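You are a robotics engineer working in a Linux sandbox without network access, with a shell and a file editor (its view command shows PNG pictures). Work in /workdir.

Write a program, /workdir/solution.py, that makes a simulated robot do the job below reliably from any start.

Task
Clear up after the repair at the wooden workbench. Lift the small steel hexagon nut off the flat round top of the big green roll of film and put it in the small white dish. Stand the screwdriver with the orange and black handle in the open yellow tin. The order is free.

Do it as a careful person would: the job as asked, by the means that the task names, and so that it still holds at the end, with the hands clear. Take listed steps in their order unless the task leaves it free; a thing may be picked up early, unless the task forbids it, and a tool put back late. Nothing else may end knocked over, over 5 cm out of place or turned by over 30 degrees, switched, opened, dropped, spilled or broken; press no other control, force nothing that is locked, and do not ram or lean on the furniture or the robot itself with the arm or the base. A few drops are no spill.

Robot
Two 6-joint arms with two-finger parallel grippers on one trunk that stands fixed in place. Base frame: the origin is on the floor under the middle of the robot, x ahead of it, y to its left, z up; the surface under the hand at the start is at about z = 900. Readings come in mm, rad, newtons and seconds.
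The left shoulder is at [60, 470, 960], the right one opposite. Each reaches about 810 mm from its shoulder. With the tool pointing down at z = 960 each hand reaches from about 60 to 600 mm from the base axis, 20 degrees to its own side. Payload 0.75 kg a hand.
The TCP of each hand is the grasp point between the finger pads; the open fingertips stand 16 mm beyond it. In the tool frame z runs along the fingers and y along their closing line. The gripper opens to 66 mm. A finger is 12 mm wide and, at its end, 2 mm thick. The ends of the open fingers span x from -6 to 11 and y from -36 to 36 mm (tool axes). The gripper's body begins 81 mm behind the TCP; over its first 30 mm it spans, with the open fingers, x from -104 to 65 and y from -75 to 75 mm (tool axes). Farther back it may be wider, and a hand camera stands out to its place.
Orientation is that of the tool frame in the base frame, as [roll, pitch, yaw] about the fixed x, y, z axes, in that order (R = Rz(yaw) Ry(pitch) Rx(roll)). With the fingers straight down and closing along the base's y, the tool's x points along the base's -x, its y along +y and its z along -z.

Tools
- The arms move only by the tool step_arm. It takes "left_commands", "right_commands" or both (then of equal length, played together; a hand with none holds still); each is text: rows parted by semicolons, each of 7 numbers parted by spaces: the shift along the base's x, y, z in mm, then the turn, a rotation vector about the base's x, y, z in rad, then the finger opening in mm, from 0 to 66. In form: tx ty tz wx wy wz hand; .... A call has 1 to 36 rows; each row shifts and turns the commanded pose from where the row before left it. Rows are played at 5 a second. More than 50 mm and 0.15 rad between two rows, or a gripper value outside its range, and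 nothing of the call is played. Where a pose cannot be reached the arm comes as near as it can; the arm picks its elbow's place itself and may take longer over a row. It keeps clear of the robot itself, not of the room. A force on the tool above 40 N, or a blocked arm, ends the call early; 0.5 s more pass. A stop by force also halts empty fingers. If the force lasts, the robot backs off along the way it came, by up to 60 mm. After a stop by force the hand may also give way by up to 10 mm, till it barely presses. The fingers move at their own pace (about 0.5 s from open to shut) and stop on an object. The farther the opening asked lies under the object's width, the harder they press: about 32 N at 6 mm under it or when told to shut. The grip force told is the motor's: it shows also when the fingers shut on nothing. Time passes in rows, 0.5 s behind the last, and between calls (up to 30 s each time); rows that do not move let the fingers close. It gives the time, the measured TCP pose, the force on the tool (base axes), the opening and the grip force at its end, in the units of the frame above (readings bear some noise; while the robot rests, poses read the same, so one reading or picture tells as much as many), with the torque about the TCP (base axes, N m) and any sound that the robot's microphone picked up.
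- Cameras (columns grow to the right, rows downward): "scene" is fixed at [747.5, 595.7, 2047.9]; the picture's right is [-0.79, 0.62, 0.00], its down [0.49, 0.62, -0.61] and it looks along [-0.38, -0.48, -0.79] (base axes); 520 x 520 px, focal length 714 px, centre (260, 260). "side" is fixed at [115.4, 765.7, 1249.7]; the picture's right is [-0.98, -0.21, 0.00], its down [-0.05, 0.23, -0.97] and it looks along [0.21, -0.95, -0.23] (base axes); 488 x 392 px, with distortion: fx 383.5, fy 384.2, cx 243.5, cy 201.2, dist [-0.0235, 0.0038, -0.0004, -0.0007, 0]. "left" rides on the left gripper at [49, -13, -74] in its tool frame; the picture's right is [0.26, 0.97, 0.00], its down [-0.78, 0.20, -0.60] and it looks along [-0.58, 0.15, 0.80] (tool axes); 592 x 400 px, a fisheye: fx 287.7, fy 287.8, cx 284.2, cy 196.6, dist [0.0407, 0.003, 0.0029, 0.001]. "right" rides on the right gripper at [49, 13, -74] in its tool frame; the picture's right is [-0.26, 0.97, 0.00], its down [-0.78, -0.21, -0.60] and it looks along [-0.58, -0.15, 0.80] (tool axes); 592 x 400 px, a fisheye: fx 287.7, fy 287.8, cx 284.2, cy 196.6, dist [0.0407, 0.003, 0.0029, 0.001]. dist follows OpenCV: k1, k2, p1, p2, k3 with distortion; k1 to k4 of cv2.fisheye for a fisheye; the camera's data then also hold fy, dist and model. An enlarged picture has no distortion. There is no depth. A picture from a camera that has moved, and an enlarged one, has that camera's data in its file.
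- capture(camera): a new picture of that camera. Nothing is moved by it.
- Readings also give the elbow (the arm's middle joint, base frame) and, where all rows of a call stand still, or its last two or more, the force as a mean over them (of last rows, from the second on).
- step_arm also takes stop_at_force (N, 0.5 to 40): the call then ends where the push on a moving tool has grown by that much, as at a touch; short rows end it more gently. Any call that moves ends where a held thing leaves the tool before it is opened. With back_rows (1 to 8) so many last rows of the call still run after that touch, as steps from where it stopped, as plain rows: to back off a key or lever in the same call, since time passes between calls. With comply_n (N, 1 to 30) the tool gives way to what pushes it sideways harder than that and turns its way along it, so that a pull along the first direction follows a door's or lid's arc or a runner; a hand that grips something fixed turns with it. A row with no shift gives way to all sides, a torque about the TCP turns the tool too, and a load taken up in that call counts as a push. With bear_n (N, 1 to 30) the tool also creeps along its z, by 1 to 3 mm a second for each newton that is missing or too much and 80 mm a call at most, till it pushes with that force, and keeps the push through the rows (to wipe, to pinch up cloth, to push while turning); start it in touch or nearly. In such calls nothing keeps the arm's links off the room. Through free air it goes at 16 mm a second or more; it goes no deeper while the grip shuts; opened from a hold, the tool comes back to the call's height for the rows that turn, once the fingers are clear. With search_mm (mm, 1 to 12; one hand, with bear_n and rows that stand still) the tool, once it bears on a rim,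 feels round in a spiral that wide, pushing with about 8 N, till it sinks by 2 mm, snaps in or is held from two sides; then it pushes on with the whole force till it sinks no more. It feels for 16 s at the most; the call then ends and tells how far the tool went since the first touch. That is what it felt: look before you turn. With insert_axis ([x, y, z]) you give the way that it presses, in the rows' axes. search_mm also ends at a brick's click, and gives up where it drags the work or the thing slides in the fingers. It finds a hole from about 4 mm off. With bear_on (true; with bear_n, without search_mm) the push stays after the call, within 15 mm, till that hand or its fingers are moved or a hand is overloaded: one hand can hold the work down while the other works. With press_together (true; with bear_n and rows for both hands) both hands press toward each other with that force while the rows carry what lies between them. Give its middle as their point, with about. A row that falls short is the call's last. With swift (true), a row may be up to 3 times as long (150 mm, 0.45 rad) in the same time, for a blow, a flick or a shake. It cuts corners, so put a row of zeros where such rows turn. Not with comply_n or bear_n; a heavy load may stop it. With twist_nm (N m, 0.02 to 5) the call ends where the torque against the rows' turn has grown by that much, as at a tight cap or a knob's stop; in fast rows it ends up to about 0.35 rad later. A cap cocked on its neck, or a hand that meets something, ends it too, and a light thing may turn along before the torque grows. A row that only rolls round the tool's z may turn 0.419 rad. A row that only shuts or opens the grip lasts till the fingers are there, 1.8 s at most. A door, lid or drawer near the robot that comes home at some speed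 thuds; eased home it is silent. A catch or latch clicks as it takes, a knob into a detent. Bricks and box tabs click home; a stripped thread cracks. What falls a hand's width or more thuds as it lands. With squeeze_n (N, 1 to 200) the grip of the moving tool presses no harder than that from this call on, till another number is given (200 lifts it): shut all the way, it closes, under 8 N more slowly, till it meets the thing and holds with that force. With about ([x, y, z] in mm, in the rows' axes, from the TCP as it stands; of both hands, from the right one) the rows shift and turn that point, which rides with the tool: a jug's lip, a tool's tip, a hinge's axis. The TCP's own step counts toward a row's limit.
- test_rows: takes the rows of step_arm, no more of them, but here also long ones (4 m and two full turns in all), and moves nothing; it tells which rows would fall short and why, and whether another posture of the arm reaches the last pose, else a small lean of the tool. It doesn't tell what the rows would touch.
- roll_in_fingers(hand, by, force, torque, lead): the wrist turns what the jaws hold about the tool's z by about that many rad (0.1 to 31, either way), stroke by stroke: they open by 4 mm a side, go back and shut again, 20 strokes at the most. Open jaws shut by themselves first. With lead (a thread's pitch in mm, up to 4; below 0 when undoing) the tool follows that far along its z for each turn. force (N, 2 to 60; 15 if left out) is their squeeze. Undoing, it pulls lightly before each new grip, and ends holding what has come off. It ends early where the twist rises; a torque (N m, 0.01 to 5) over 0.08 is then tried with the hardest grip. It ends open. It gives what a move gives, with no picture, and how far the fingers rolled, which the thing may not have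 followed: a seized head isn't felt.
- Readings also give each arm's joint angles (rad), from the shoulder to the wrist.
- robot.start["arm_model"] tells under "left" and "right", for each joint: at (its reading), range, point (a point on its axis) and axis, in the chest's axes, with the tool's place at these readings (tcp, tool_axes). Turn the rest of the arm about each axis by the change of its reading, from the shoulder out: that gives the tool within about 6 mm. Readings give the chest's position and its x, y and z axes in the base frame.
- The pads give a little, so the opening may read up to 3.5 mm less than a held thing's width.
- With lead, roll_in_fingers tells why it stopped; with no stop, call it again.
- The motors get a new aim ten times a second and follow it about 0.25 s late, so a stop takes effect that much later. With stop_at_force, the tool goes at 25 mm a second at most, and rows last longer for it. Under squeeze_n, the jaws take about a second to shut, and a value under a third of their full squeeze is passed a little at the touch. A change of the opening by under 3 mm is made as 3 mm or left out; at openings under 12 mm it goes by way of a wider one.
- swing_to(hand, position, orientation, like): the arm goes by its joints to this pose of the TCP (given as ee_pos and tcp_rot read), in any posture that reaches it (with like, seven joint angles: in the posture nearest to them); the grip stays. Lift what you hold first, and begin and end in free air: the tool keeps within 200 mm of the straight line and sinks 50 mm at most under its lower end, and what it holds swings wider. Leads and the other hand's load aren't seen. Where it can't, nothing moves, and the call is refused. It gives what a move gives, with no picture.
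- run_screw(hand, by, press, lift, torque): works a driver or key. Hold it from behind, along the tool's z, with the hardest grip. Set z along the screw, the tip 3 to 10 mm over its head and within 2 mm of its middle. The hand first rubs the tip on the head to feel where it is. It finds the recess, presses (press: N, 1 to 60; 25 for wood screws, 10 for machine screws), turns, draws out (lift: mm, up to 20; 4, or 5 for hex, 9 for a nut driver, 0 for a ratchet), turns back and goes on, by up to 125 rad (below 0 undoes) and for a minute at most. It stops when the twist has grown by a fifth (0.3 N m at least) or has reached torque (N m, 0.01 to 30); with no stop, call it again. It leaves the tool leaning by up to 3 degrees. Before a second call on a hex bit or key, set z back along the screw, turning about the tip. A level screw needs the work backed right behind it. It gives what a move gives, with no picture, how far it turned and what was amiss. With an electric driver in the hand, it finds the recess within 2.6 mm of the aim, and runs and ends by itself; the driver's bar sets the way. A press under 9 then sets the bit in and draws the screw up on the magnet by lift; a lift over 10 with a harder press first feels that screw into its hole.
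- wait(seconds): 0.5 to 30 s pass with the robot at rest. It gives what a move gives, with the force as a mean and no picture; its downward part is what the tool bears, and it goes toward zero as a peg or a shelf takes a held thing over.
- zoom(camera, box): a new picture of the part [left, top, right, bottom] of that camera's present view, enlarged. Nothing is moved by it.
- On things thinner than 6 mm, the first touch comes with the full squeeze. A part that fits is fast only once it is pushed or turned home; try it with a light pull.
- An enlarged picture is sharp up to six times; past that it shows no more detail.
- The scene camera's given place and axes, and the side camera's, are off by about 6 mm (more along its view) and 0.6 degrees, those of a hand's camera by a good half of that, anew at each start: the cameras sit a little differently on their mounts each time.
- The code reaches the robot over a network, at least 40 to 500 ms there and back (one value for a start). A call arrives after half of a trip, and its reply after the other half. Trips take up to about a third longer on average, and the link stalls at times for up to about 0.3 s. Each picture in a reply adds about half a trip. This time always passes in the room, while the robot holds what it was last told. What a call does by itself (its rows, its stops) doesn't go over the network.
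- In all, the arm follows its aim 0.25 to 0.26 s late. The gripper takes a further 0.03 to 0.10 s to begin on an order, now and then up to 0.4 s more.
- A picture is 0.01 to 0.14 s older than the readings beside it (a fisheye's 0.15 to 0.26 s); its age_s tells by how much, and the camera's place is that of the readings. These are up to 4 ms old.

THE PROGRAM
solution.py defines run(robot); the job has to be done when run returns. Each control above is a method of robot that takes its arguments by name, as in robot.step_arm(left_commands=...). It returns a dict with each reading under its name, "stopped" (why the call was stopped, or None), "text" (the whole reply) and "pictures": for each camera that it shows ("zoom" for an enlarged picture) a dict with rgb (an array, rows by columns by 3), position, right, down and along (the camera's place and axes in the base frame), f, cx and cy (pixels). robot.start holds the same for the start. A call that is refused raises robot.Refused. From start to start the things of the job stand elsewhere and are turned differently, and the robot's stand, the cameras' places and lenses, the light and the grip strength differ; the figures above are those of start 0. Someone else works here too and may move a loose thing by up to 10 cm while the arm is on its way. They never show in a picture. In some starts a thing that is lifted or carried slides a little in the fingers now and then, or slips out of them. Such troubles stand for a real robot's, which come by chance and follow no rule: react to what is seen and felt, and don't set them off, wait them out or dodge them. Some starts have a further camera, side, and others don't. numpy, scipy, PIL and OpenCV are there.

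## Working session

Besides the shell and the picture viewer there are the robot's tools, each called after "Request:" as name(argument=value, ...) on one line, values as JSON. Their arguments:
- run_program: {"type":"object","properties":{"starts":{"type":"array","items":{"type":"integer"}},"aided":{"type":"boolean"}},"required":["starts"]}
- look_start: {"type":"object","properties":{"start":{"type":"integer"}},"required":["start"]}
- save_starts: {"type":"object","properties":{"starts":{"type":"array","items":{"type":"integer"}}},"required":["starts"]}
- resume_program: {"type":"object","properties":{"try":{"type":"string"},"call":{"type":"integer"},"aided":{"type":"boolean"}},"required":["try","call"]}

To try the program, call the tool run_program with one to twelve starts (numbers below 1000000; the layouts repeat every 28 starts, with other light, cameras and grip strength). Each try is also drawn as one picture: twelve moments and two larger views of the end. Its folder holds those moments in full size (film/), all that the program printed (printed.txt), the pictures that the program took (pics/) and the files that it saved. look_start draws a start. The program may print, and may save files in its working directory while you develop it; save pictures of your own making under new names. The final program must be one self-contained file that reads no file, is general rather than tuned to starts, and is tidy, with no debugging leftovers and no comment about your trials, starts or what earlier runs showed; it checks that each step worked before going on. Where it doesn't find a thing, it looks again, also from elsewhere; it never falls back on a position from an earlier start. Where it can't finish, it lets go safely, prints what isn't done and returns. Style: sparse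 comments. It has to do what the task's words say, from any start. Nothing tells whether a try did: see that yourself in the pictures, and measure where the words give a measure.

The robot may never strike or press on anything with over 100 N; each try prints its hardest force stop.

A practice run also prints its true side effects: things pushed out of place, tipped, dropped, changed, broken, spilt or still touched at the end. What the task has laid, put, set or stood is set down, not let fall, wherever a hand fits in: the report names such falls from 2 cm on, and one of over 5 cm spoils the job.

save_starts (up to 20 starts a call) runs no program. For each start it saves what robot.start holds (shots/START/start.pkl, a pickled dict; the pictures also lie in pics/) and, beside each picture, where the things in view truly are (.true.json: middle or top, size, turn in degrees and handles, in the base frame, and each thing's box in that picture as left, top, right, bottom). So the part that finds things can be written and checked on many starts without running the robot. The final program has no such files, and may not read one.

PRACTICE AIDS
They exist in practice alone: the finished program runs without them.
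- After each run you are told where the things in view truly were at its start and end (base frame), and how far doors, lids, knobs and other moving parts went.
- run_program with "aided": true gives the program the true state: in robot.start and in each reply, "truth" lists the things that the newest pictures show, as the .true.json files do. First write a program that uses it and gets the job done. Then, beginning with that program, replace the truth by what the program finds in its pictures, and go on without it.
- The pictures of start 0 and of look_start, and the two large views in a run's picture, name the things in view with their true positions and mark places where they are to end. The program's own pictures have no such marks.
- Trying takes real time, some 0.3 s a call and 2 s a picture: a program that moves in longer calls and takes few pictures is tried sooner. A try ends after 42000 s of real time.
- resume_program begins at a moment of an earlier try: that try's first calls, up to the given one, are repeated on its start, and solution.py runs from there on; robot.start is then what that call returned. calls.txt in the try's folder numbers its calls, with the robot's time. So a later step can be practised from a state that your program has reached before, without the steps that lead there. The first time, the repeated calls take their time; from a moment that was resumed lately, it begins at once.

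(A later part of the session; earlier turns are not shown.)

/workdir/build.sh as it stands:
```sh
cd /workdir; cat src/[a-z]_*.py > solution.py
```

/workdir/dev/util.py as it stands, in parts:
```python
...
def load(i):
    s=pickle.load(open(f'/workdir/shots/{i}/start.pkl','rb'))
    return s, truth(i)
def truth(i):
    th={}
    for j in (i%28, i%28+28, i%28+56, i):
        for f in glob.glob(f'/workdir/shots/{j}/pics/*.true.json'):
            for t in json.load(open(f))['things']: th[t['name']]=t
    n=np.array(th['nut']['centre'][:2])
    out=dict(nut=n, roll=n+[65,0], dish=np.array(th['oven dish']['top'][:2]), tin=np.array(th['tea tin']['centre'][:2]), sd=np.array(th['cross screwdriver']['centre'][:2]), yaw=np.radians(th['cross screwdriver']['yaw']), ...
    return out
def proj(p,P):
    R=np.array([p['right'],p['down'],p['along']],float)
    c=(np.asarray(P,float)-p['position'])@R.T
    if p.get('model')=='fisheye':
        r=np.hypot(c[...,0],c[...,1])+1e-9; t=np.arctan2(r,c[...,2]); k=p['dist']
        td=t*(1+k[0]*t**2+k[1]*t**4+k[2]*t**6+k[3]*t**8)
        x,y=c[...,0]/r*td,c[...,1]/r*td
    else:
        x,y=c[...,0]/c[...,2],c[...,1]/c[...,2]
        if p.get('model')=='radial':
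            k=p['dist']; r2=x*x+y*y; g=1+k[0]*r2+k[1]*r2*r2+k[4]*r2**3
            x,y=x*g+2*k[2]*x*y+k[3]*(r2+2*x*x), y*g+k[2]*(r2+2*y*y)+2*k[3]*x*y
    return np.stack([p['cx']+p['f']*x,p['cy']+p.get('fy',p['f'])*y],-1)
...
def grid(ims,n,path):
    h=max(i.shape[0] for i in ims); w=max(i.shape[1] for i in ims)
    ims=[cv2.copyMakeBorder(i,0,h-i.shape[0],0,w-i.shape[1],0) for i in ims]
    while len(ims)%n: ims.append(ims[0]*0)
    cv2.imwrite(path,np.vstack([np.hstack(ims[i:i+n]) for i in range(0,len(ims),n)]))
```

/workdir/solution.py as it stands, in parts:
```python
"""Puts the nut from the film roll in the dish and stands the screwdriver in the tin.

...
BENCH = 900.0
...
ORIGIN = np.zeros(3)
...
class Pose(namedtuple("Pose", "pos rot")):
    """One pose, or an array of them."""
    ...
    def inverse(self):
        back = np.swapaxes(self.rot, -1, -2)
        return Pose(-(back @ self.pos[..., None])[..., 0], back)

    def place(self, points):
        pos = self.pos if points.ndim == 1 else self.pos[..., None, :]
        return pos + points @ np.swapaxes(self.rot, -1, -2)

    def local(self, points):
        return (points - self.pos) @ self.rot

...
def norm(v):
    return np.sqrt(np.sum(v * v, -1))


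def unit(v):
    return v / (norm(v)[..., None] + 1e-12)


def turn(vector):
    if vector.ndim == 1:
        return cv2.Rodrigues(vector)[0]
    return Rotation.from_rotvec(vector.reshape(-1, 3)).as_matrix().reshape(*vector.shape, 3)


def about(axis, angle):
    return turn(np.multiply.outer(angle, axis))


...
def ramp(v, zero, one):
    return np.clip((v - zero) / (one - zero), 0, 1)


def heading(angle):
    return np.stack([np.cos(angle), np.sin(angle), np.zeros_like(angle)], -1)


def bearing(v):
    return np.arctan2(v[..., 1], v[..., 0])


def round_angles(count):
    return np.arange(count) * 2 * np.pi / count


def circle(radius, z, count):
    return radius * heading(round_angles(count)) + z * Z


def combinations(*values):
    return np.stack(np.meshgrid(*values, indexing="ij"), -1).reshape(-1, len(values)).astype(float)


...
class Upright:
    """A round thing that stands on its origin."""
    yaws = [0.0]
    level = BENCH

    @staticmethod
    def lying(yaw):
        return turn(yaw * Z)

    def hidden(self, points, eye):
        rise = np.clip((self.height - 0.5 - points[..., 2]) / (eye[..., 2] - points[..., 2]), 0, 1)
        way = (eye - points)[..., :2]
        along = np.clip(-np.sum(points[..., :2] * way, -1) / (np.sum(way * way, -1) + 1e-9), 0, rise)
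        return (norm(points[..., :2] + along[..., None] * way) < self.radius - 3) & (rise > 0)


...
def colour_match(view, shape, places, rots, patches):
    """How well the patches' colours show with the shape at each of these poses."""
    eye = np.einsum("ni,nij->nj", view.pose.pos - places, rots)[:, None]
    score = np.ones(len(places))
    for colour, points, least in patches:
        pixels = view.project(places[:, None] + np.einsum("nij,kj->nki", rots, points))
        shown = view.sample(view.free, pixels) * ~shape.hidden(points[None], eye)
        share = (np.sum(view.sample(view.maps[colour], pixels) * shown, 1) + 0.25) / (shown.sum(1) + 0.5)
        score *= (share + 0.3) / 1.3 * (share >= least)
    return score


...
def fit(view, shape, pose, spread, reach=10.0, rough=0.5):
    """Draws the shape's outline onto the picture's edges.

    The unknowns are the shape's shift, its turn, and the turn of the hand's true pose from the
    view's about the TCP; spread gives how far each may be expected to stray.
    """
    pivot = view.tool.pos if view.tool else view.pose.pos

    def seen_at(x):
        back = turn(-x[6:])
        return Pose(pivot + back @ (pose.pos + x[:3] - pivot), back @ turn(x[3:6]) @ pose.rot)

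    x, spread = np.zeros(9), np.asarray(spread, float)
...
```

```bash
cd /workdir && cat > src/b_vision.py <<'EOF'
# ---------------------------------------------------------------- pictures

WOOD_TINT = np.array([0.245, 0.35])


def camera_pose(picture):
    axes = np.array([picture["right"], picture["down"], picture["along"]], float).T
    return Pose(np.array(picture["position"], float), Rotation.from_matrix(axes).as_matrix())


def colour_maps(rgb):
    """A map from 0 to 1 for each kind of colour; the bench's wood sets the white balance."""
    log = np.log(rgb + 4)
    tint = np.dstack([log[..., 0] - log[..., 1], log[..., 1] - log[..., 2], log[..., 1]])
    flat = tint[::3, ::3].reshape(-1, 3)
    woody = flat[(np.abs(flat[:, :2] - WOOD_TINT) < [0.14, 0.2]).all(1) & (flat[:, 2] > 3.8)]
    wood = np.median(woody, 0) if len(woody) > 0.02 * len(flat) else np.array([*WOOD_TINT, 4.8])
    red, yellow, light = np.moveaxis(tint - wood + [*WOOD_TINT, 0], -1, 0).astype(np.float32)
    warm = red + yellow
    grey = ramp(warm, 0.4, 0.25) * ramp(red, -0.3, -0.2) * ramp(yellow, -0.2, -0.1)
    maps = {
        "wood": ramp(warm, 0.28, 0.42) * ramp(red, 0.05, 0.13) * ramp(red, 0.42, 0.35) * ramp(yellow, 0.75, 0.6),
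        "orange": ramp(red, 0.27, 0.38) * ramp(yellow, 0.22, 0.35) * ramp(yellow, 1.0, 0.8),
        "yellow": ramp(yellow, 0.55, 0.75) * ramp(red, -0.1, 0.02) * ramp(red, 0.4, 0.3),
        "film": ramp(yellow, 0.45, 0.75) * ramp(red, -0.05, -0.2),
        "pale": grey * ramp(red, 0, -0.05) * ramp(yellow, 0, 0.05) * ramp(light, -0.6, -0.3),
        "white": grey * ramp(light, -0.4, -0.1),
        "black": grey * ramp(light, 0.1, -0.15),
        "steel": ramp(warm, 0.45, 0.25),
        "hollow": np.maximum(ramp(red, 0.15, 0.05) * ramp(light, 0.25, 0), ramp(light, -0.6, -0.9)),
        "dark": ramp(light, 0.1, -0.6),
    }
    maps["tin"] = np.maximum(maps["yellow"], 0.6 * maps["white"])
    maps["core"] = np.maximum(ramp(warm, 0.25, 0.45), ramp(light, -0.6, -0.9))
    return maps


def sample(image, pixels):
    flat = np.clip(pixels.reshape(-1, 2) - 0.5, -9, 9999).astype(np.float32)
    padded = np.resize(flat, (len(flat) // 512 + 1, 512, 2)) if len(flat) else np.zeros((1, 1, 2), np.float32)
    values = cv2.remap(image, padded, None, cv2.INTER_LINEAR, borderValue=0)
    return values.reshape(-1, *image.shape[2:])[:len(flat)].reshape(*pixels.shape[:-1], *image.shape[2:])


class View:
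    """A picture and its camera's pose.

    doubt is the covariance of that pose's error: in height, and in tilt about the pivot.
    """

    def __init__(self, picture, pose, pivot=ORIGIN, doubt=np.zeros((3, 3))):
        self.picture, self.pose, self.pivot, self.doubt = picture, pose, pivot, doubt
        self.rgb = cv2.GaussianBlur(picture["rgb"].astype(np.float32), (0, 0), 0.7)
        self.maps = colour_maps(self.rgb)
        self.free = np.ones(self.rgb.shape[:2], np.float32)
        if picture.get("model") == "fisheye":
            rows, columns = np.indices(self.free.shape)
            self.free[np.hypot(columns - picture["cx"], rows - picture["cy"]) > 1.12 * picture["f"]] = 0

    def project(self, points):
        p = self.picture
        x, y, z = np.moveaxis(self.pose.local(points), -1, 0)
        if p.get("model") == "fisheye":
            off = np.hypot(x, y) + 1e-9
            angle = np.minimum(np.arctan2(off, z), 1.6)
            gain = angle * np.polyval([*p["dist"][::-1], 1], angle ** 2) / off
        else:
            gain = 1 / np.maximum(z, 1e-3)
            if "dist" in p:
                gain = gain * np.polyval([*p["dist"][1::-1], 1], np.minimum((x * x + y * y) * gain ** 2, 2))
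        return np.stack([p["cx"] + p["f"] * gain * x, p["cy"] + p.get("fy", p["f"]) * gain * y], -1)

    def shows(self, colour, points):
        pixels = self.project(points)
        return sample(self.free, pixels) * (sample(self.maps[colour], pixels) if colour else 1)

    def hide(self, points):
        hull = cv2.convexHull(np.clip(self.project(points), -5000, 5000).astype(np.int32))
        cv2.fillConvexPoly(self.free, hull, 0)
        cv2.polylines(self.free, [hull], True, 0, 5)

    def correction(self, error):
        rot = turn(np.array([*error[1:], 0.0]))
        return Pose(self.pivot + error[0] * Z - rot @ self.pivot, rot)

    def adopt(self, found):
        self.pose, self.doubt = self.correction(found.error) @ self.pose, found.doubt
        self.pivot = self.pivot + found.error[0] * Z


# ---------------------------------------------------------------- shapes
# A shape has patches (colour, points, least share) for the search, and for the fit an outline:
# pieces of (colour, points, tangents, directions into that colour) as seen from an eye.

def straight_edge(colour, a, b, inside, count):
    points = np.linspace(a, b, count + 2)[1:-1]
    return colour, points, np.tile(unit(b - a), (count, 1)), unit(inside - points)


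def ring_edge(colour, radius, z, eye, outward=0, upward=0, facing=0, count=48):
    out = circle(1, 0, count)
    points = out * radius + z * Z
    keep = facing * np.sum(out * (eye - points), 1) >= 0
    return colour, points[keep], np.cross(Z, out)[keep], (outward * out + upward * Z)[keep]


def limb_edge(colour, profile, heights, eye):
    radius = np.interp(heights, *profile)
    slope = np.interp(heights + 0.5, *profile) - np.interp(heights - 0.5, *profile)
    cos = (radius + slope * (eye[2] - heights)) / max(norm(eye[:2]), 1e-6)
    keep = np.abs(cos) < 1
    angle = np.arccos(cos[keep])
    out = heading(bearing(eye) + np.r_[angle, -angle])
    radius, slope, heights = (np.tile(v[keep], 2)[:, None] for v in (radius, slope, heights))
    points, normals = out * radius + heights * Z, unit(out - slope * Z)
    return colour, points, unit(np.cross(normals, points - eye)), -normals


class Upright:
    """A round thing that stands on its origin."""
    rests = np.eye(3)[None]
    level = BENCH
    spread = [12, 12, 0, 0, 0, 0]
    hollow = True

    def hidden(self, points, eye):
        rise = np.clip((self.height - 0.5 - points[..., 2]) / (eye[..., 2] - points[..., 2]), 0, 1)
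        way = (eye - points)[..., :2]
        along = np.clip(-np.sum(points[..., :2] * way, -1) / (np.sum(way * way, -1) + 1e-9), 0, rise)
        return (norm(points[..., :2] + along[..., None] * way) < self.radius - 3) & (rise > 0)

    def gap(self, points):
        out, up = norm(points[..., :2]) - self.radius, points[..., 2] - self.height
        if self.hollow:
            out = np.abs(out + 1.5) - 1.5
        return np.hypot(np.maximum(out, 0), np.maximum(up, 0)) + np.minimum(np.maximum(out, up), 0)


class Roll(Upright):
    name = "film roll"
    radius, height, core = 100.0, 130.0, 42.5
    hollow = False
    patches = [("core", circle(28, 130, 8), 0.7),
               ("pale", np.vstack([circle(58, 130, 16), circle(85, 130, 20)]), 0.7),
               ("film", np.vstack([circle(100, z, 24) for z in (45, 90)]), 0.0)]

    def outline(self, eye):
        return [ring_edge("pale", self.radius - 0.5, self.height, eye, outward=-1, count=72),
                ring_edge("pale", self.core, self.height, eye, outward=1),
                ring_edge("film", self.radius, 0, eye, upward=1, facing=1),
                limb_edge("film", ([0, 130], [100, 100]), np.linspace(15, 115, 8), eye)]


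class Dish(Upright):
    name = "dish"
    radius, height, floor = 39.3, 30.0, 4.0
    patches = [("white", np.vstack([circle(12, 30, 4), circle(30, 30, 12)]), 0.7),
               ("wood", circle(54, 0, 24), 0.35)]

    def outline(self, eye):
        return [ring_edge("white", self.radius, self.height, eye, outward=-1, facing=-1),
                ring_edge("white", 36.5, 1, eye, outward=-1, facing=1),
                limb_edge("white", ([0, 30], [37.5, 39.3]), np.linspace(8, 26, 3), eye)]


class Tin(Upright):
    name = "tin"
    radius, height, floor, mouth = 41.0, 105.0, 3.0, 39.5
    patches = [("hollow", np.vstack([circle(12, 105, 4), circle(29, 105, 12)]), 0.55),
               ("wood", circle(58, 0, 24), 0.3),
               ("tin", np.vstack([circle(41, z, 24) for z in (25, 50, 72)]), 0.0)]

    def outline(self, eye):
        return [ring_edge("dark", self.mouth, self.height, eye, outward=-1),
                ring_edge("yellow", self.radius, 88, eye, upward=-1, facing=1, count=32),
                ring_edge("yellow", self.radius, 4, eye, upward=1, facing=1, count=32),
                limb_edge("yellow", ([0, 105], [41, 41]), np.linspace(12, 80, 8), eye)]


class Driver:
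    """The screwdriver; its z runs from its middle to its tip, and its x points down where it lies."""
    name = "screwdriver"
    half = 102.0
    rests = about(Z, round_angles(48)) @ about(Y, np.pi / 2)
    level = BENCH + 15.5
    spread = [12, 12, 0.7, 0, 0, 0.2]
    profile = ([-102, -100, -96, -92, -50, -35, -24, -16, -7, -1, 1, 98, 102],
               [0, 9, 14.5, 16.3, 16.2, 14.6, 12.6, 12.3, 13.3, 11.5, 3, 3, 0])
    patches = [("black", combinations([0], [-6, 6], [-72, -60, -48, -36]), 0.6),
               ("orange", combinations([0], [-5, 5], [-16, -8]), 0.15),
               ("orange", combinations([0], [-8, 0, 8], [-97, -92]), 0.1),
               ("wood", combinations([12], [-32, 32], [-80, -55, -30, 30, 60]), 0.0),
               ("steel", np.linspace(20 * Z, 95 * Z, 8), 0.0)]

    def hidden(self, points, eye):
        return np.False_

    def gap(self, points):
        z = points[..., 2]
        return np.hypot(norm(points[..., :2]), np.maximum(np.abs(z) - 95, 0)) - np.where(z < 5, 17, 4)

    def outline(self, eye):
        pieces = [limb_edge("orange", self.profile, np.r_[np.arange(-101.5, -93, 0.7), -90, -87], eye),
                  limb_edge("black", self.profile, np.arange(-80., -27, 3), eye),
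                  limb_edge("orange", self.profile, np.arange(-20., 0, 2.5), eye),
                  limb_edge("steel", self.profile, np.arange(8., 85, 6), eye),
                  limb_edge("black", self.profile, np.r_[89., 93, 97, 100, 101], eye),
                  ring_edge("orange", 16.2, -84, eye, upward=-1, facing=1, count=24),
                  ring_edge("orange", 12.6, -24, eye, upward=1, facing=1, count=24)]
        seen = []
        for colour, points, tangents, inward in pieces:
            ray = points[:, None] + unit(eye - points)[:, None] * np.arange(4, 150, 4)[:, None]
            keep = (norm(ray[..., :2]) > np.interp(ray[..., 2], *self.profile) - 0.5).all(1)
            seen.append((colour, points[keep], tangents[keep], inward[keep]))
        return seen


class Nut:
    """It lies on its origin, with a corner toward its x."""
    name = "nut"
    radius, height, bore = 9.24, 8.0, 4.25
    spread = [2, 2, 0.3, 0, 0, 0.1]

    def face(self, eye, count=4):
        top = circle(self.radius, self.height, 6)
        return [ring_edge(None, self.bore, self.height, eye, outward=1, count=3 * count),
                *(straight_edge(None, top[k - 1], top[k], ORIGIN, count) for k in range(6))]

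    def outline(self, eye):
        foot = circle(self.radius, 0, 6)
        near = [k for k in range(6) if unit(foot[k - 1] + foot[k]) @ unit(eye - foot[k]) > 0.2]
        return self.face(eye) + [straight_edge(None, foot[k - 1], foot[k], ORIGIN, 3) for k in near]


class Fingers:
    """The two fingers, in the tool frame."""
    spread = [4, 4, 4, 0.004, 0.004, 0.004]
    corners = np.array([[-21.5, 5, -40], [-1.4, -0.6, 16], [8.1, -0.6, 16], [8.1, 2.05, 16], [17.3, 21.1, -29]])

    def __init__(self, opening):
        self.opening = opening

    def outline(self, eye):
        pieces = []
        for sign in (-1, 1):
            a, b, c, d, e = (self.corners + self.opening / 2 * Y) * [1, sign, 1]
            inside = (a + d + e) / 3
            pieces += [straight_edge("black", a, b, inside, 16), straight_edge("black", b, c, inside, 6),
                       straight_edge("black", d, e, inside, 14)]
        return pieces

    def sections(self):
        """The four corners of each finger at some distances from its end."""
        back = np.array([0, 8, 16, 26, 36, 45, 56, 76, 97])
        xs = np.interp(back, [0, 56], [-1.4, -22]), np.interp(back, [0, 45, 52, 97], [8.1, 17.3, 26, 21])
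        ys = np.interp(back, [0, 56], [-0.6, 5]), np.interp(back, [0, 56], [2.05, 26.5])
        finger = np.stack([np.stack([x, y + self.opening / 2, 16 - back], -1) for x in xs for y in ys], 1)
        return np.stack([finger, finger * [1, -1, 1]])


ROLL, DISH, TIN, DRIVER, NUT = Roll(), Dish(), Tin(), Driver(), Nut()


# ---------------------------------------------------------------- finding

Fit = namedtuple("Fit", "pose error doubt support seen")


def edge_gaps(view, pieces, pixels, normals, width):
    """How far the picture's edges lie from these outline pixels, which were found and which are in view."""
    offsets = np.arange(-int(2 * width) - 4, int(2 * width) + 5) / 2
    lines = pixels[:, None] + offsets[:, None] * normals[:, None]
    rgb, free = sample(view.rgb, lines), sample(view.free, lines) > 0.99
    edge = norm(rgb[:, 5:-3] - rgb[:, 3:-5]) * (free[:, :-8] & free[:, 8:])
    ends = np.cumsum([0] + [len(piece[1]) for piece in pieces])
    for piece, a, b in zip(pieces, ends, ends[1:]):
        if piece[0]:
            inside = sample(view.maps[piece[0]], lines[a:b])
            edge[a:b] *= ramp(inside[:, :-8] - inside[:, 8:], 0.1, 0.4)
    offsets = offsets[4:-4]
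    pick = np.argmax(edge * np.exp(-0.5 * (offsets / width) ** 2), 1)
    around = edge * (np.abs(offsets - offsets[pick][:, None]) <= 1)
    shown = free[:, free.shape[1] // 2]
    return around @ offsets / (around.sum(1) + 1e-9), shown & (edge.max(1) > 3), shown


def fit(view, shape, pose, spread=None, reach=10.0, rough=0.5):
    """Draws the shape's outline onto the picture's edges.

    The unknowns are the shape's shift and turn, which may stray by about spread, and the view's error.
    """
    def seen_at(x):
        return view.correction(x[6:]).inverse() @ Pose(pose.pos + x[:3], turn(x[3:6]) @ pose.rot)

    prior = np.diag(np.r_[shape.spread if spread is None else spread, ORIGIN])
    prior[6:, 6:] = np.linalg.cholesky(view.doubt + 1e-12 * np.eye(3))
    scale = view.picture["f"] / norm(pose.pos - view.pose.pos)
    noise = np.hypot(0.5, rough * scale)
    state = np.zeros(9)
    for width in np.geomspace(max(reach * scale, 3 * noise), 2 * noise, 7):
        at = seen_at(prior @ state)
        pieces = shape.outline(at.local(view.pose.pos))
        points, tangents, inward = (np.vstack([piece[k] for piece in pieces]) for k in (1, 2, 3))
        pixels = view.project(at.place(points))
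        normals = unit(view.project(at.place(points + 0.1 * tangents)) - pixels)[:, ::-1] * [1, -1]
        normals *= np.sign(np.sum(normals * (pixels - view.project(at.place(points + 0.1 * inward))), 1))[:, None]
        gap, good, shown = edge_gaps(view, pieces, pixels, normals, width)
        if good.sum() < 8:
            return Fit(pose, ORIGIN, view.doubt, 0.0, 0.0)
        nudged = [view.project(seen_at(prior @ (state + 0.01 * step)).place(points)) for step in np.eye(9)]
        slopes = np.sum((np.array(nudged) - pixels) * normals, 2).T / 0.01
        change = np.zeros(9)
        for tolerance in np.array([1, 0.6, 0.4, 0.4]) * width:
            weight = good / (1 + ((gap - slopes @ change) / tolerance) ** 2) ** 2 * min(1, 40 / good.sum()) / noise ** 2
            left = np.linalg.inv(slopes.T @ (slopes * weight[:, None]) + np.eye(9))
            change = left @ (slopes.T @ (weight * gap) - state)
        state += change
    x = prior @ state
    support = np.sum(good & (np.abs(gap - slopes @ change) < 1.5 * noise)) / shown.sum()
    return Fit(Pose(pose.pos + x[:3], turn(x[3:6]) @ pose.rot), x[6:], (prior @ left @ prior.T)[6:, 6:],
               support, shown.mean())


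def colour_match(view, shape, poses, patches):
    """How well the patches' colours show with the shape at each of these poses."""
    score = np.ones(len(poses.pos))
    for colour, points, least in patches:
        live = np.flatnonzero(score)
        at = poses.pick(live)
        pixels = view.project(at.place(points))
        shown = sample(view.free, pixels) * ~shape.hidden(points[None], at.inverse().place(view.pose.pos)[:, None])
        share = (np.sum(sample(view.maps[colour], pixels) * shown, 1) + 0.25) / (shown.sum(1) + 0.5)
        score[live] *= (share + 0.3) / 1.3 * (share >= least)
    return score


def search(view, shape, poses, spread=None):
    """The best fit that can be reached from one of these poses, or None."""
    score = colour_match(view, shape, poses, shape.patches)
    best, merit = None, 0
    for _ in range(4):
        if not score.any():
            break
        pose = poses.pick(np.argmax(score))
        score[(norm(poses.pos - pose.pos) < 20) & (norm(poses.rot[..., 2] - pose.rot[:, 2]) < 0.25)] = 0
        found = fit(view, shape, pose, spread)
        at = view.correction(found.error).inverse() @ found.pose
        match = colour_match(view, shape, at.pick(None), shape.patches)[0]
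        if found.support * match > merit:
            best, merit = found, found.support * match
    return best


def resting_poses(view, shape, near, reach):
    """Poses on the bench at which the shape's first patch would fall on its colour."""
    line = np.arange(-reach, reach + 1, 5.0 if reach < 200 else 7.0)
    spots = combinations(near[0] + line, near[1] + line, [shape.level])
    colour, points, _ = shape.patches[0]
    middles = shape.rests @ points.mean(0)
    spots = spots[(spots[:, 0] > 180) & (view.shows(colour, spots + middles[0, 2] * Z) > 0.5)]
    places = (spots[:, None] - middles * [1, 1, 0]).reshape(-1, 3)
    return Pose(places, np.tile(shape.rests, (len(spots), 1, 1)))


def match_nut(view, near, reach, allowed):
    """Looks for the nut's hexagon and bore on the level of near, at the places allowed."""
    step = 0.5
    line = np.arange(-reach - 12, reach + 12 + step / 2, step)
    spots = combinations(near[0] + line, near[1] + line, [near[2]]).reshape(len(line), len(line), 3)
    pixels = view.project(spots + NUT.height * Z)
    flat = np.log(sample(view.rgb, pixels) + 20)
    dx, dy = np.gradient(cv2.GaussianBlur(flat, (0, 0), 0.8), step, axis=(0, 1))
    power = np.sum(dx * dx + dy * dy, 2) + 0.04 ** 2
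    free = cv2.erode(sample(view.free, pixels), np.ones((5, 5)))
    fields = [(f.sum(2) / power * free).astype(np.float32) for f in (dx * dx - dy * dy, 2 * dx * dy)]
    points, tangents = (np.vstack([piece[k] for piece in NUT.face(Z, 12)]) for k in (1, 2))
    allowed = allowed(spots)
    best, merit = None, 0
    for rot in about(Z, round_angles(8) / 6):
        cells = tuple(np.round((points @ rot.T)[:, :2] / step + 20).astype(int).T)
        score = 0
        for field, wave in zip(fields, (np.cos, np.sin)):
            stencil = np.zeros((41, 41), np.float32)
            np.add.at(stencil, cells, -wave(2 * bearing(tangents @ rot.T)) / len(points))
            score = score + cv2.filter2D(field, -1, stencil, borderType=cv2.BORDER_CONSTANT) * allowed
        if score.max() > merit:
            best, merit = Pose(spots.reshape(-1, 3)[np.argmax(score)], rot), score.max()
    return best, merit


EOF
sh build.sh
cat > dev/vis.py <<'EOF'
import sys; sys.path.insert(0,'/workdir')
from solution import *
from util import load,truth,grid
import pickle,glob,json,time
np.set_printoptions(precision=2,suppress=True,linewidth=200)
def overlay(view,shape,f,im=None,sc=1,col=(0,0,255)):
    if im is None: im=cv2.resize(view.picture['rgb'][:,:,::-1],None,fx=sc,fy=sc,interpolation=cv2.INTER_CUBIC)
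    at=view.correction(f.error).inverse()@f.pose
    for p in shape.outline(at.local(view.pose.pos)):
        for u in view.project(at.place(p[1])):
            if np.abs(u).max()<3000: cv2.circle(im,tuple(int(v) for v in u*sc),1,col,-1)
    return im
SHAPES=dict(roll=ROLL,dish=DISH,tin=TIN,sd=DRIVER)
EOF
cat > dev/t_fixed.py <<'EOF'
from vis import *
cam=sys.argv[1]
t0=time.time()
for i in range(int(sys.argv[2]),int(sys.argv[3])):
    s,t=load(i); p=s['pictures'][cam]; v=View(p,camera_pose(p)); line=f'{i:2d} '
    for n,sh in SHAPES.items():
        P=resting_poses(v,sh,np.array([500,0]),480); d=norm(P.pos[:,:2]-t[n])
        line+=f'| {n} '
        for sel in (d<45,d>=70):
            f=search(v,sh,P.pick(sel))
            if f is None: line+='  -             '; continue
            m=colour_match(v,sh,f.pose.pick(None),sh.patches)[0]
            line+=f'e{norm(f.pose.pos[:2]-t[n]):3.0f} {f.support:.2f} {m:.2f}  '
    print(line)
print(time.time()-t0)
EOF
cd dev && python3 t_fixed.py scene 0 40
```

```text
 0 | roll e 24 0.94 0.52    -             | dish e 25 1.00 0.77  e161 0.28 0.57  | tin e 32 0.81 0.48  e477 0.12 0.29  | sd e 32 0.85 0.63  e125 0.60 0.15  
 1 | roll e  3 0.96 0.77    -             | dish e  4 1.00 0.93  e207 0.33 0.60  | tin e  2 0.50 0.41    -             | sd e  5 0.96 0.82  e111 0.62 0.22  
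 2 | roll e 29 0.98 0.85    -             | dish e 35 1.00 0.68  e203 0.31 0.57  | tin e 21 0.84 0.59  e380 0.12 0.31  | sd e 30 0.87 0.60  e 96 0.60 0.38  
 3 | roll e  8 0.97 0.81    -             | dish e  8 1.00 0.83  e139 0.30 0.55  | tin e  5 0.61 0.49  e393 0.12 0.25  | sd e  6 0.81 0.37  e109 0.49 0.16  
 4 | roll e 19 0.85 0.36    -             | dish e 20 0.98 0.85  e203 0.31 0.59  | tin e 22 0.66 0.49  e368 0.18 0.18  | sd e 21 0.73 0.32  e 88 0.58 0.12  
 5 | roll e  9 0.87 0.50    -             | dish e 12 0.98 0.94  e224 0.30 0.55  | tin e 12 0.63 0.53  e466 0.23 0.33  | sd e 13 0.92 0.43  e119 0.59 0.15  
 6 | roll e  5 0.96 0.76    -             | dish e  4 1.00 0.98  e699 0.31 0.74  | tin e  4 0.86 0.73  e326 0.30 0.29  | sd e  6 0.92 0.36  e113 0.62 0.13  
 7 | roll e  9 0.94 0.42    -             | dish e 12 1.00 0.78  e299 0.28 0.58  | tin e  9 0.81 0.55  e397 0.09 0.31  | sd e  8 0.84 0.48  e 98 0.60 0.11  
 8 | roll e 17 0.84 0.32    -             | dish e 17 0.96 0.81  e243 0.28 0.58  | tin e 15 0.68 0.58  e181 0.09 0.14  | sd e 17 0.93 0.48  e109 0.54 0.38  
 9 | roll e  2 0.95 0.75    -             | dish e  4 0.96 0.69  e204 0.28 0.56  | tin e  2 0.82 0.66  e356 0.29 0.33  | sd e  5 0.78 0.47  e108 0.54 0.11  
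10 | roll e  8 0.86 0.54    -             | dish e 11 0.79 0.88  e216 0.33 0.60  | tin e 14 0.59 0.48  e 86 0.36 0.20  | sd e 11 0.89 0.39  e101 0.59 0.14  
11 | roll e 13 0.92 0.26    -             | dish e 21 0.93 0.82  e240 0.33 0.63  | tin e 18 0.83 0.58  e170 0.28 0.24  | sd e 13 0.94 0.78  e 97 0.65 0.22  
12 | roll e 17 0.93 0.64    -             | dish e 20 0.59 0.51  e222 0.30 0.65  | tin   -             e447 0.13 0.31  | sd   -             e316 0.25 0.09  
13 | roll e 16 0.96 0.70    -             | dish e 16 1.00 0.98    -             | tin e 16 0.56 0.56  e389 0.35 0.24  | sd   -               -             
14 | roll e 10 0.92 0.61    -             | dish e 14 0.94 0.81  e254 0.30 0.55  | tin e 11 0.54 0.46  e309 0.20 0.25  | sd   -             e510 0.19 0.07  
15 | roll e  8 0.91 0.59    -             | dish e  7 1.00 0.90  e207 0.33 0.61  | tin e  9 0.52 0.39  e305 0.17 0.18  | sd e  7 0.87 0.46  e107 0.58 0.41  
16 | roll e  3 0.95 0.76    -             | dish e  7 1.00 0.82  e625 0.17 0.67  | tin   -             e256 0.33 0.28  | sd e  6 0.95 0.70  e112 0.61 0.67  
17 | roll e 13 0.96 0.81    -             | dish e 12 1.00 0.91  e334 0.31 0.54  | tin e 10 0.56 0.50  e455 0.17 0.26  | sd e 10 0.95 0.38  e102 0.56 0.14  
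18 | roll e  8 0.96 0.79    -             | dish e  8 1.00 0.75  e251 0.33 0.55  | tin e  7 0.72 0.54  e344 0.26 0.23  | sd   -               -             
19 | roll e  9 0.88 0.52    -             | dish e 10 0.98 0.88  e131 0.29 0.58  | tin e  9 0.67 0.59    -             | sd e  8 0.94 0.63  e100 0.59 0.20  
20 | roll e 11 0.87 0.56    -             | dish e 10 0.91 0.80  e106 0.44 0.60  | tin e  9 0.66 0.43  e401 0.39 0.24  | sd e 10 0.90 0.65  e 96 0.63 0.23  
21 | roll e  1 0.86 0.36    -             | dish e  2 1.00 0.93  e143 0.35 0.57  | tin e  4 0.62 0.52  e364 0.14 0.18  | sd   -             e107 0.59 0.10  
22 | roll e  3 0.96 0.71    -             | dish e  4 0.96 0.84  e346 0.30 0.57  | tin e  4 0.68 0.38  e183 0.28 0.23  | sd   -               -             
23 | roll e  8 0.87 0.82    -             | dish e  6 1.00 0.90  e479 0.33 0.74  | tin   -             e300 0.26 0.37  | sd e 20 0.77 0.23  e 92 0.50 0.18  
24 | roll e 13 0.96 0.80    -             | dish e 14 0.95 0.95  e662 0.36 0.70  | tin e 16 0.55 0.51  e354 0.22 0.24  | sd e 21 0.61 0.09  e108 0.49 0.04  
25 | roll e 17 0.99 0.87    -             | dish e 17 1.00 0.93  e242 0.35 0.55  | tin   -             e552 0.41 0.37  | sd   -               -             
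26 | roll e 19 0.77 0.90    -             | dish e 11 1.00 0.92  e899 0.45 0.80  | tin e 33 0.60 0.25    -             | sd   -               -             
27 | roll e  5 0.93 0.74    -             | dish e  9 1.00 0.86  e274 0.29 0.63  | tin e  6 0.89 0.59    -             | sd e  3 0.90 0.70  e104 0.61 0.18  
28 | roll e  7 0.99 0.89    -             | dish e  9 1.00 0.78  e350 0.33 0.64  | tin e 51 0.29 0.25  e510 0.12 0.32  | sd   -               -             
29 | roll e  4 0.97 0.71    -             | dish e  6 1.00 0.88  e149 0.35 0.62  | tin   -             e476 0.10 0.27  | sd e  5 0.58 0.23  e106 0.36 0.07  
30 | roll e 10 0.97 0.86    -             | dish e 10 1.00 0.64  e264 0.35 0.68  | tin e  3 0.83 0.72  e526 0.21 0.29  | sd e  5 0.83 0.42  e110 0.58 0.31  
31 | roll e 21 0.96 0.88    -             | dish e 22 1.00 0.78  e324 0.31 0.61  | tin e 17 0.64 0.55  e387 0.26 0.30  | sd e 18 0.72 0.11  e114 0.37 0.04  
32 | roll e  3 0.88 0.56    -             | dish e  5 0.73 0.88  e217 0.35 0.67  | tin e  4 0.70 0.70  e388 0.22 0.28  | sd e  7 0.85 0.48  e107 0.59 0.24  
33 | roll e  1 0.80 0.24    -             | dish e  3 1.00 0.92  e271 0.29 0.58  | tin e  3 0.65 0.59  e350 0.11 0.20  | sd e  1 0.88 0.41  e108 0.59 0.13  
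34 | roll e  7 0.77 0.26    -             | dish e  8 0.87 0.82  e320 0.36 0.69  | tin e  6 0.63 0.68  e343 0.28 0.26  | sd e  5 0.96 0.77  e104 0.64 0.20  
35 | roll e 11 0.94 0.68    -             | dish e 14 1.00 0.96  e203 0.35 0.54  | tin e 15 0.74 0.57  e333 0.31 0.23  | sd   -             e111 0.56 0.06  
36 | roll e  7 0.94 0.73    -             | dish e  7 0.94 0.91  e244 0.31 0.56  | tin e  6 0.82 0.60  e449 0.24 0.21  | sd e  7 0.96 0.45  e112 0.61 0.38  
37 | roll e 16 0.94 0.75    -             | dish e 16 0.96 0.87  e356 0.30 0.55  | tin e 18 0.70 0.60  e401 0.29 0.31  | sd e 18 0.86 0.32  e120 0.54 0.09  
38 | roll e  6 0.92 0.72    -             | dish e  5 0.98 0.91  e138 0.22 0.63  | tin e  9 0.74 0.63  e310 0.18 0.22  | sd e  7 0.90 0.76  e113 0.62 0.20  
39 | roll e 13 0.92 0.72    -             | dish e 13 1.00 0.93  e304 0.33 0.58  | tin e 10 0.72 0.55  e307 0.30 0.26  | sd e 12 1.00 0.86  e119 0.66 0.22  
14.218677997589111
```

```bash
cd /workdir/dev && cat > t_crop.py <<'EOF'
from vis import *
ims=[]
def crop(v,P,r,maps):
    u=v.project(P).astype(int); pad=200
    out=[]
    for im in [v.picture['rgb'][:,:,::-1], (np.dstack([v.maps[m] for m in maps])*255).astype(np.uint8)]:
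        im=cv2.copyMakeBorder(im,pad,pad,pad,pad,0)
        out.append(cv2.resize(im[u[1]+pad-r:u[1]+pad+r,u[0]+pad-r:u[0]+pad+r],(300,300),interpolation=cv2.INTER_CUBIC))
    return out
for i in (13,14,18,21,22,24,26,35,31):
    s,t=load(i); p=s['pictures']['scene']; v=View(p,camera_pose(p)); ims+=crop(v,np.r_[t['sd'],915],65,('black','wood','orange'))
for i in (1,12,15,23,25,26,28,29,14):
    s,t=load(i); p=s['pictures']['scene']; v=View(p,camera_pose(p)); ims+=crop(v,np.r_[t['tin'],950],55,('hollow','wood','yellow'))
grid(ims,6,'/workdir/dev/m1.png')
EOF
python3 t_crop.py
```

```text
(no output)
```

View /workdir/dev/m1.png

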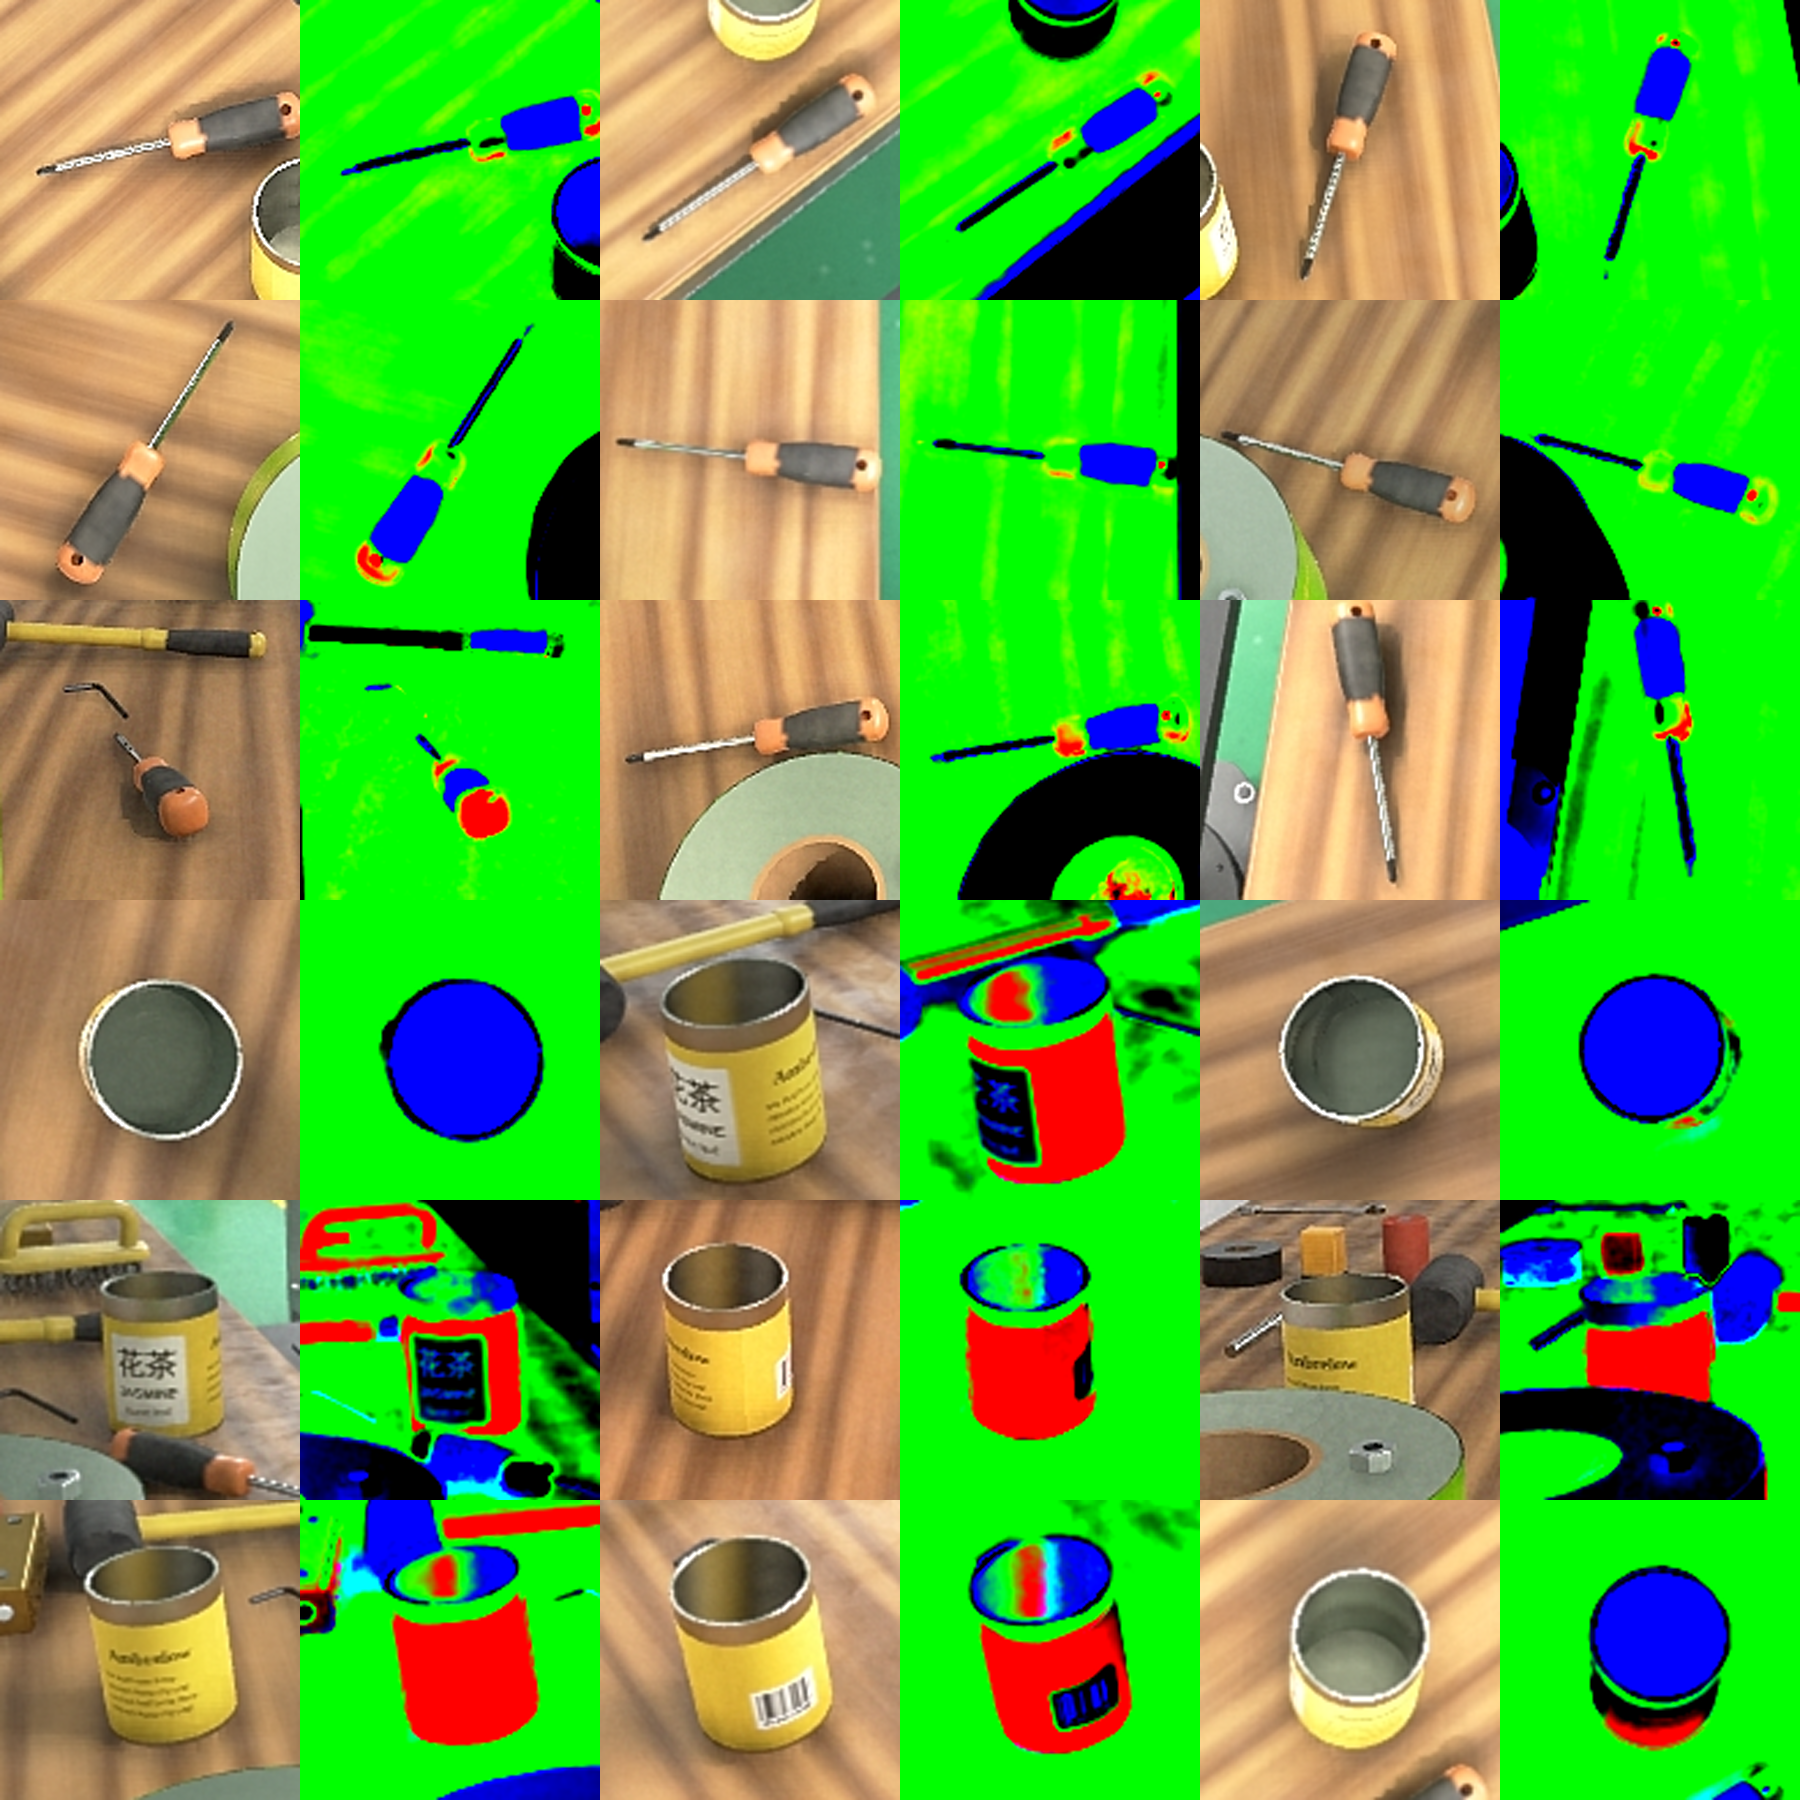

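```bash
cd /workdir && python3 - <<'EOF'
s=open('src/b_vision.py').read()
s=s.replace('''"yellow": ramp(yellow, 0.55, 0.75) * ramp(red, -0.1, 0.02) * ramp(red, 0.4, 0.3),''','''"yellow": ramp(yellow - 1.5 * red, 0.15, 0.35) * ramp(yellow, 0.25, 0.4) * ramp(red, -0.1, 0),''')
s=s.replace('''ramp(light, 0.25, 0), ramp(light, -0.6, -0.9)),''','''ramp(light, 0.25, 0), ramp(light, -0.2, -0.5)),''')
s=s.replace('''    maps["tin"] = np.maximum(maps["yellow"], 0.6 * maps["white"])
''','''    maps["tin"] = np.maximum(maps["yellow"], 0.6 * maps["white"])
    maps["cap"] = np.maximum(maps["orange"], 0.6 * ramp(red, 0.05, 0.15) * (1 - maps["yellow"]))
''')
s=s.replace('''    patches = [("black", combinations([0], [-6, 6], [-72, -60, -48, -36]), 0.6),
               ("orange", combinations([0], [-5, 5], [-16, -8]), 0.15),
               ("orange", combinations([0], [-8, 0, 8], [-97, -92]), 0.1),
               ("wood", combinations([12], [-32, 32], [-80, -55, -30, 30, 60]), 0.0),
               ("steel", np.linspace(20 * Z, 95 * Z, 8), 0.0)]''','''    patches = [("black", combinations([0], [-6, 6], [-72, -60, -48, -36]), 0.4),
               ("cap", combinations([0], [-5, 5], [-16, -8]), 0.2),
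               ("cap", combinations([0], [-8, 0, 8], [-97, -92]), 0.2),
               ("wood", combinations([12], [-32, 32], [-80, -55, -30, 30, 60]), 0.0),
               ("steel", np.linspace(20 * Z, 95 * Z, 8), 0.0)]''')
s=s.replace('''ring_edge("yellow", self.radius, 88''','''ring_edge("tin", self.radius, 88''').replace('''ring_edge("yellow", self.radius, 4''','''ring_edge("tin", self.radius, 4''').replace('''limb_edge("yellow"''','''limb_edge("tin"''')
open('src/b_vision.py','w').write(s)
EOF
sh build.sh; cd dev;  python3 t_fixed.py scene 0 40 | cut -d'|' -f1,4,5
```

```text
 0 | tin e 32 0.88 0.76  e479 0.31 0.37  | sd e 32 0.85 0.67  e 74 0.30 0.24  
 1 | tin e  4 0.84 0.53  e358 0.16 0.29  | sd e  5 0.96 0.82  e111 0.62 0.22  
 2 | tin e 21 0.84 0.74  e380 0.21 0.31  | sd e 30 0.87 0.65  e 95 0.57 0.40  
 3 | tin e  6 0.92 0.65  e379 0.15 0.28  | sd e  6 0.79 0.53  e109 0.50 0.26  
 4 | tin e 22 0.97 0.68  e369 0.22 0.18  | sd e 21 0.73 0.53  e 87 0.55 0.20  
 5 | tin e 12 0.93 0.58  e470 0.33 0.30  | sd e 13 0.92 0.63  e 78 0.18 0.22  
 6 | tin e  4 0.96 0.86  e327 0.29 0.34  | sd e  6 0.92 0.47  e112 0.61 0.14  
 7 | tin e  9 0.93 0.73  e387 0.32 0.36  | sd e  8 0.84 0.61  e 99 0.35 0.27  
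 8 | tin e 16 0.89 0.67  e242 0.25 0.16  | sd e 17 0.93 0.69  e109 0.55 0.47  
 9 | tin e  3 0.94 0.77  e356 0.39 0.34  | sd e  5 0.78 0.56  e108 0.54 0.16  
10 | tin e 13 0.92 0.60  e 85 0.40 0.20  | sd e 11 0.89 0.60  e 92 0.21 0.16  
11 | tin e 18 0.96 0.81  e170 0.28 0.29  | sd e 13 0.94 0.78  e 97 0.65 0.21  
12 | tin e 20 0.97 0.60  e445 0.21 0.34  | sd   -             e465 0.27 0.19  
13 | tin e 16 0.72 0.81  e390 0.35 0.29  | sd e 18 0.68 0.31  e125 0.51 0.26  
14 | tin e 11 0.86 0.76  e442 0.26 0.21  | sd e 10 0.67 0.27  e106 0.27 0.32  
15 | tin e  9 0.81 0.52  e279 0.30 0.20  | sd e  7 0.87 0.58  e107 0.58 0.48  
16 | tin   -             e252 0.28 0.31  | sd e  6 0.95 0.74  e112 0.61 0.67  
17 | tin e 10 0.81 0.60  e455 0.37 0.25  | sd e 10 0.95 0.62  e103 0.56 0.17  
18 | tin e  8 0.96 0.64  e327 0.24 0.26  | sd e  6 0.69 0.35  e109 0.43 0.22  
19 | tin e  8 0.87 0.68  e213 0.13 0.22  | sd e  8 0.94 0.72  e100 0.63 0.19  
20 | tin e  9 0.85 0.54  e402 0.44 0.37  | sd e 10 0.90 0.66  e 96 0.63 0.26  
21 | tin e  4 0.91 0.61  e470 0.09 0.20  | sd e  1 0.94 0.55  e 82 0.12 0.16  
22 | tin e  3 0.93 0.77  e190 0.26 0.23  | sd e  4 0.62 0.25  e105 0.43 0.22  
23 | tin e 17 0.80 0.39  e297 0.26 0.36  | sd e 20 0.77 0.27  e 92 0.50 0.24  
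24 | tin e 15 0.76 0.66  e368 0.22 0.30  | sd e 15 0.84 0.38  e101 0.23 0.18  
25 | tin e 18 0.97 0.70  e552 0.41 0.37  | sd   -             e468 0.20 0.17  
26 | tin e 33 0.64 0.29  e628 0.13 0.37  | sd e 19 0.16 0.11  e602 0.33 0.14  
27 | tin e  5 0.98 0.79  e171 0.20 0.33  | sd e  3 0.90 0.74  e104 0.60 0.20  
28 | tin e  9 0.81 0.68  e258 0.46 0.43  | sd   -             e500 0.20 0.22  
29 | tin e  5 0.95 0.75  e427 0.28 0.39  | sd e  5 0.56 0.33  e464 0.20 0.20  
30 | tin e  3 0.93 0.84  e540 0.29 0.26  | sd e  5 0.83 0.63  e110 0.58 0.40  
31 | tin e 17 0.95 0.70  e387 0.29 0.30  | sd e 18 0.73 0.29  e120 0.46 0.19  
32 | tin e  4 0.83 0.81  e382 0.22 0.29  | sd e  7 0.85 0.61  e106 0.50 0.29  
33 | tin e  2 0.93 0.65  e423 0.29 0.21  | sd e  1 0.88 0.58  e 73 0.20 0.18  
34 | tin e  5 0.86 0.76  e342 0.39 0.26  | sd e  5 0.96 0.78    -             
35 | tin e 15 0.97 0.73  e334 0.27 0.27  | sd e 11 0.73 0.41  e103 0.24 0.17  
36 | tin e  6 0.97 0.77  e449 0.29 0.21  | sd e  8 0.96 0.63  e112 0.59 0.45  
37 | tin e 18 0.91 0.78  e392 0.23 0.34  | sd e 18 0.86 0.53  e 98 0.13 0.12  
38 | tin e  9 0.97 0.69  e302 0.22 0.26  | sd e  7 0.90 0.76  e 97 0.14 0.18  
39 | tin e 11 0.91 0.67  e309 0.35 0.25  | sd e 12 1.00 0.86  e422 0.27 0.18  
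14.764334917068481
```

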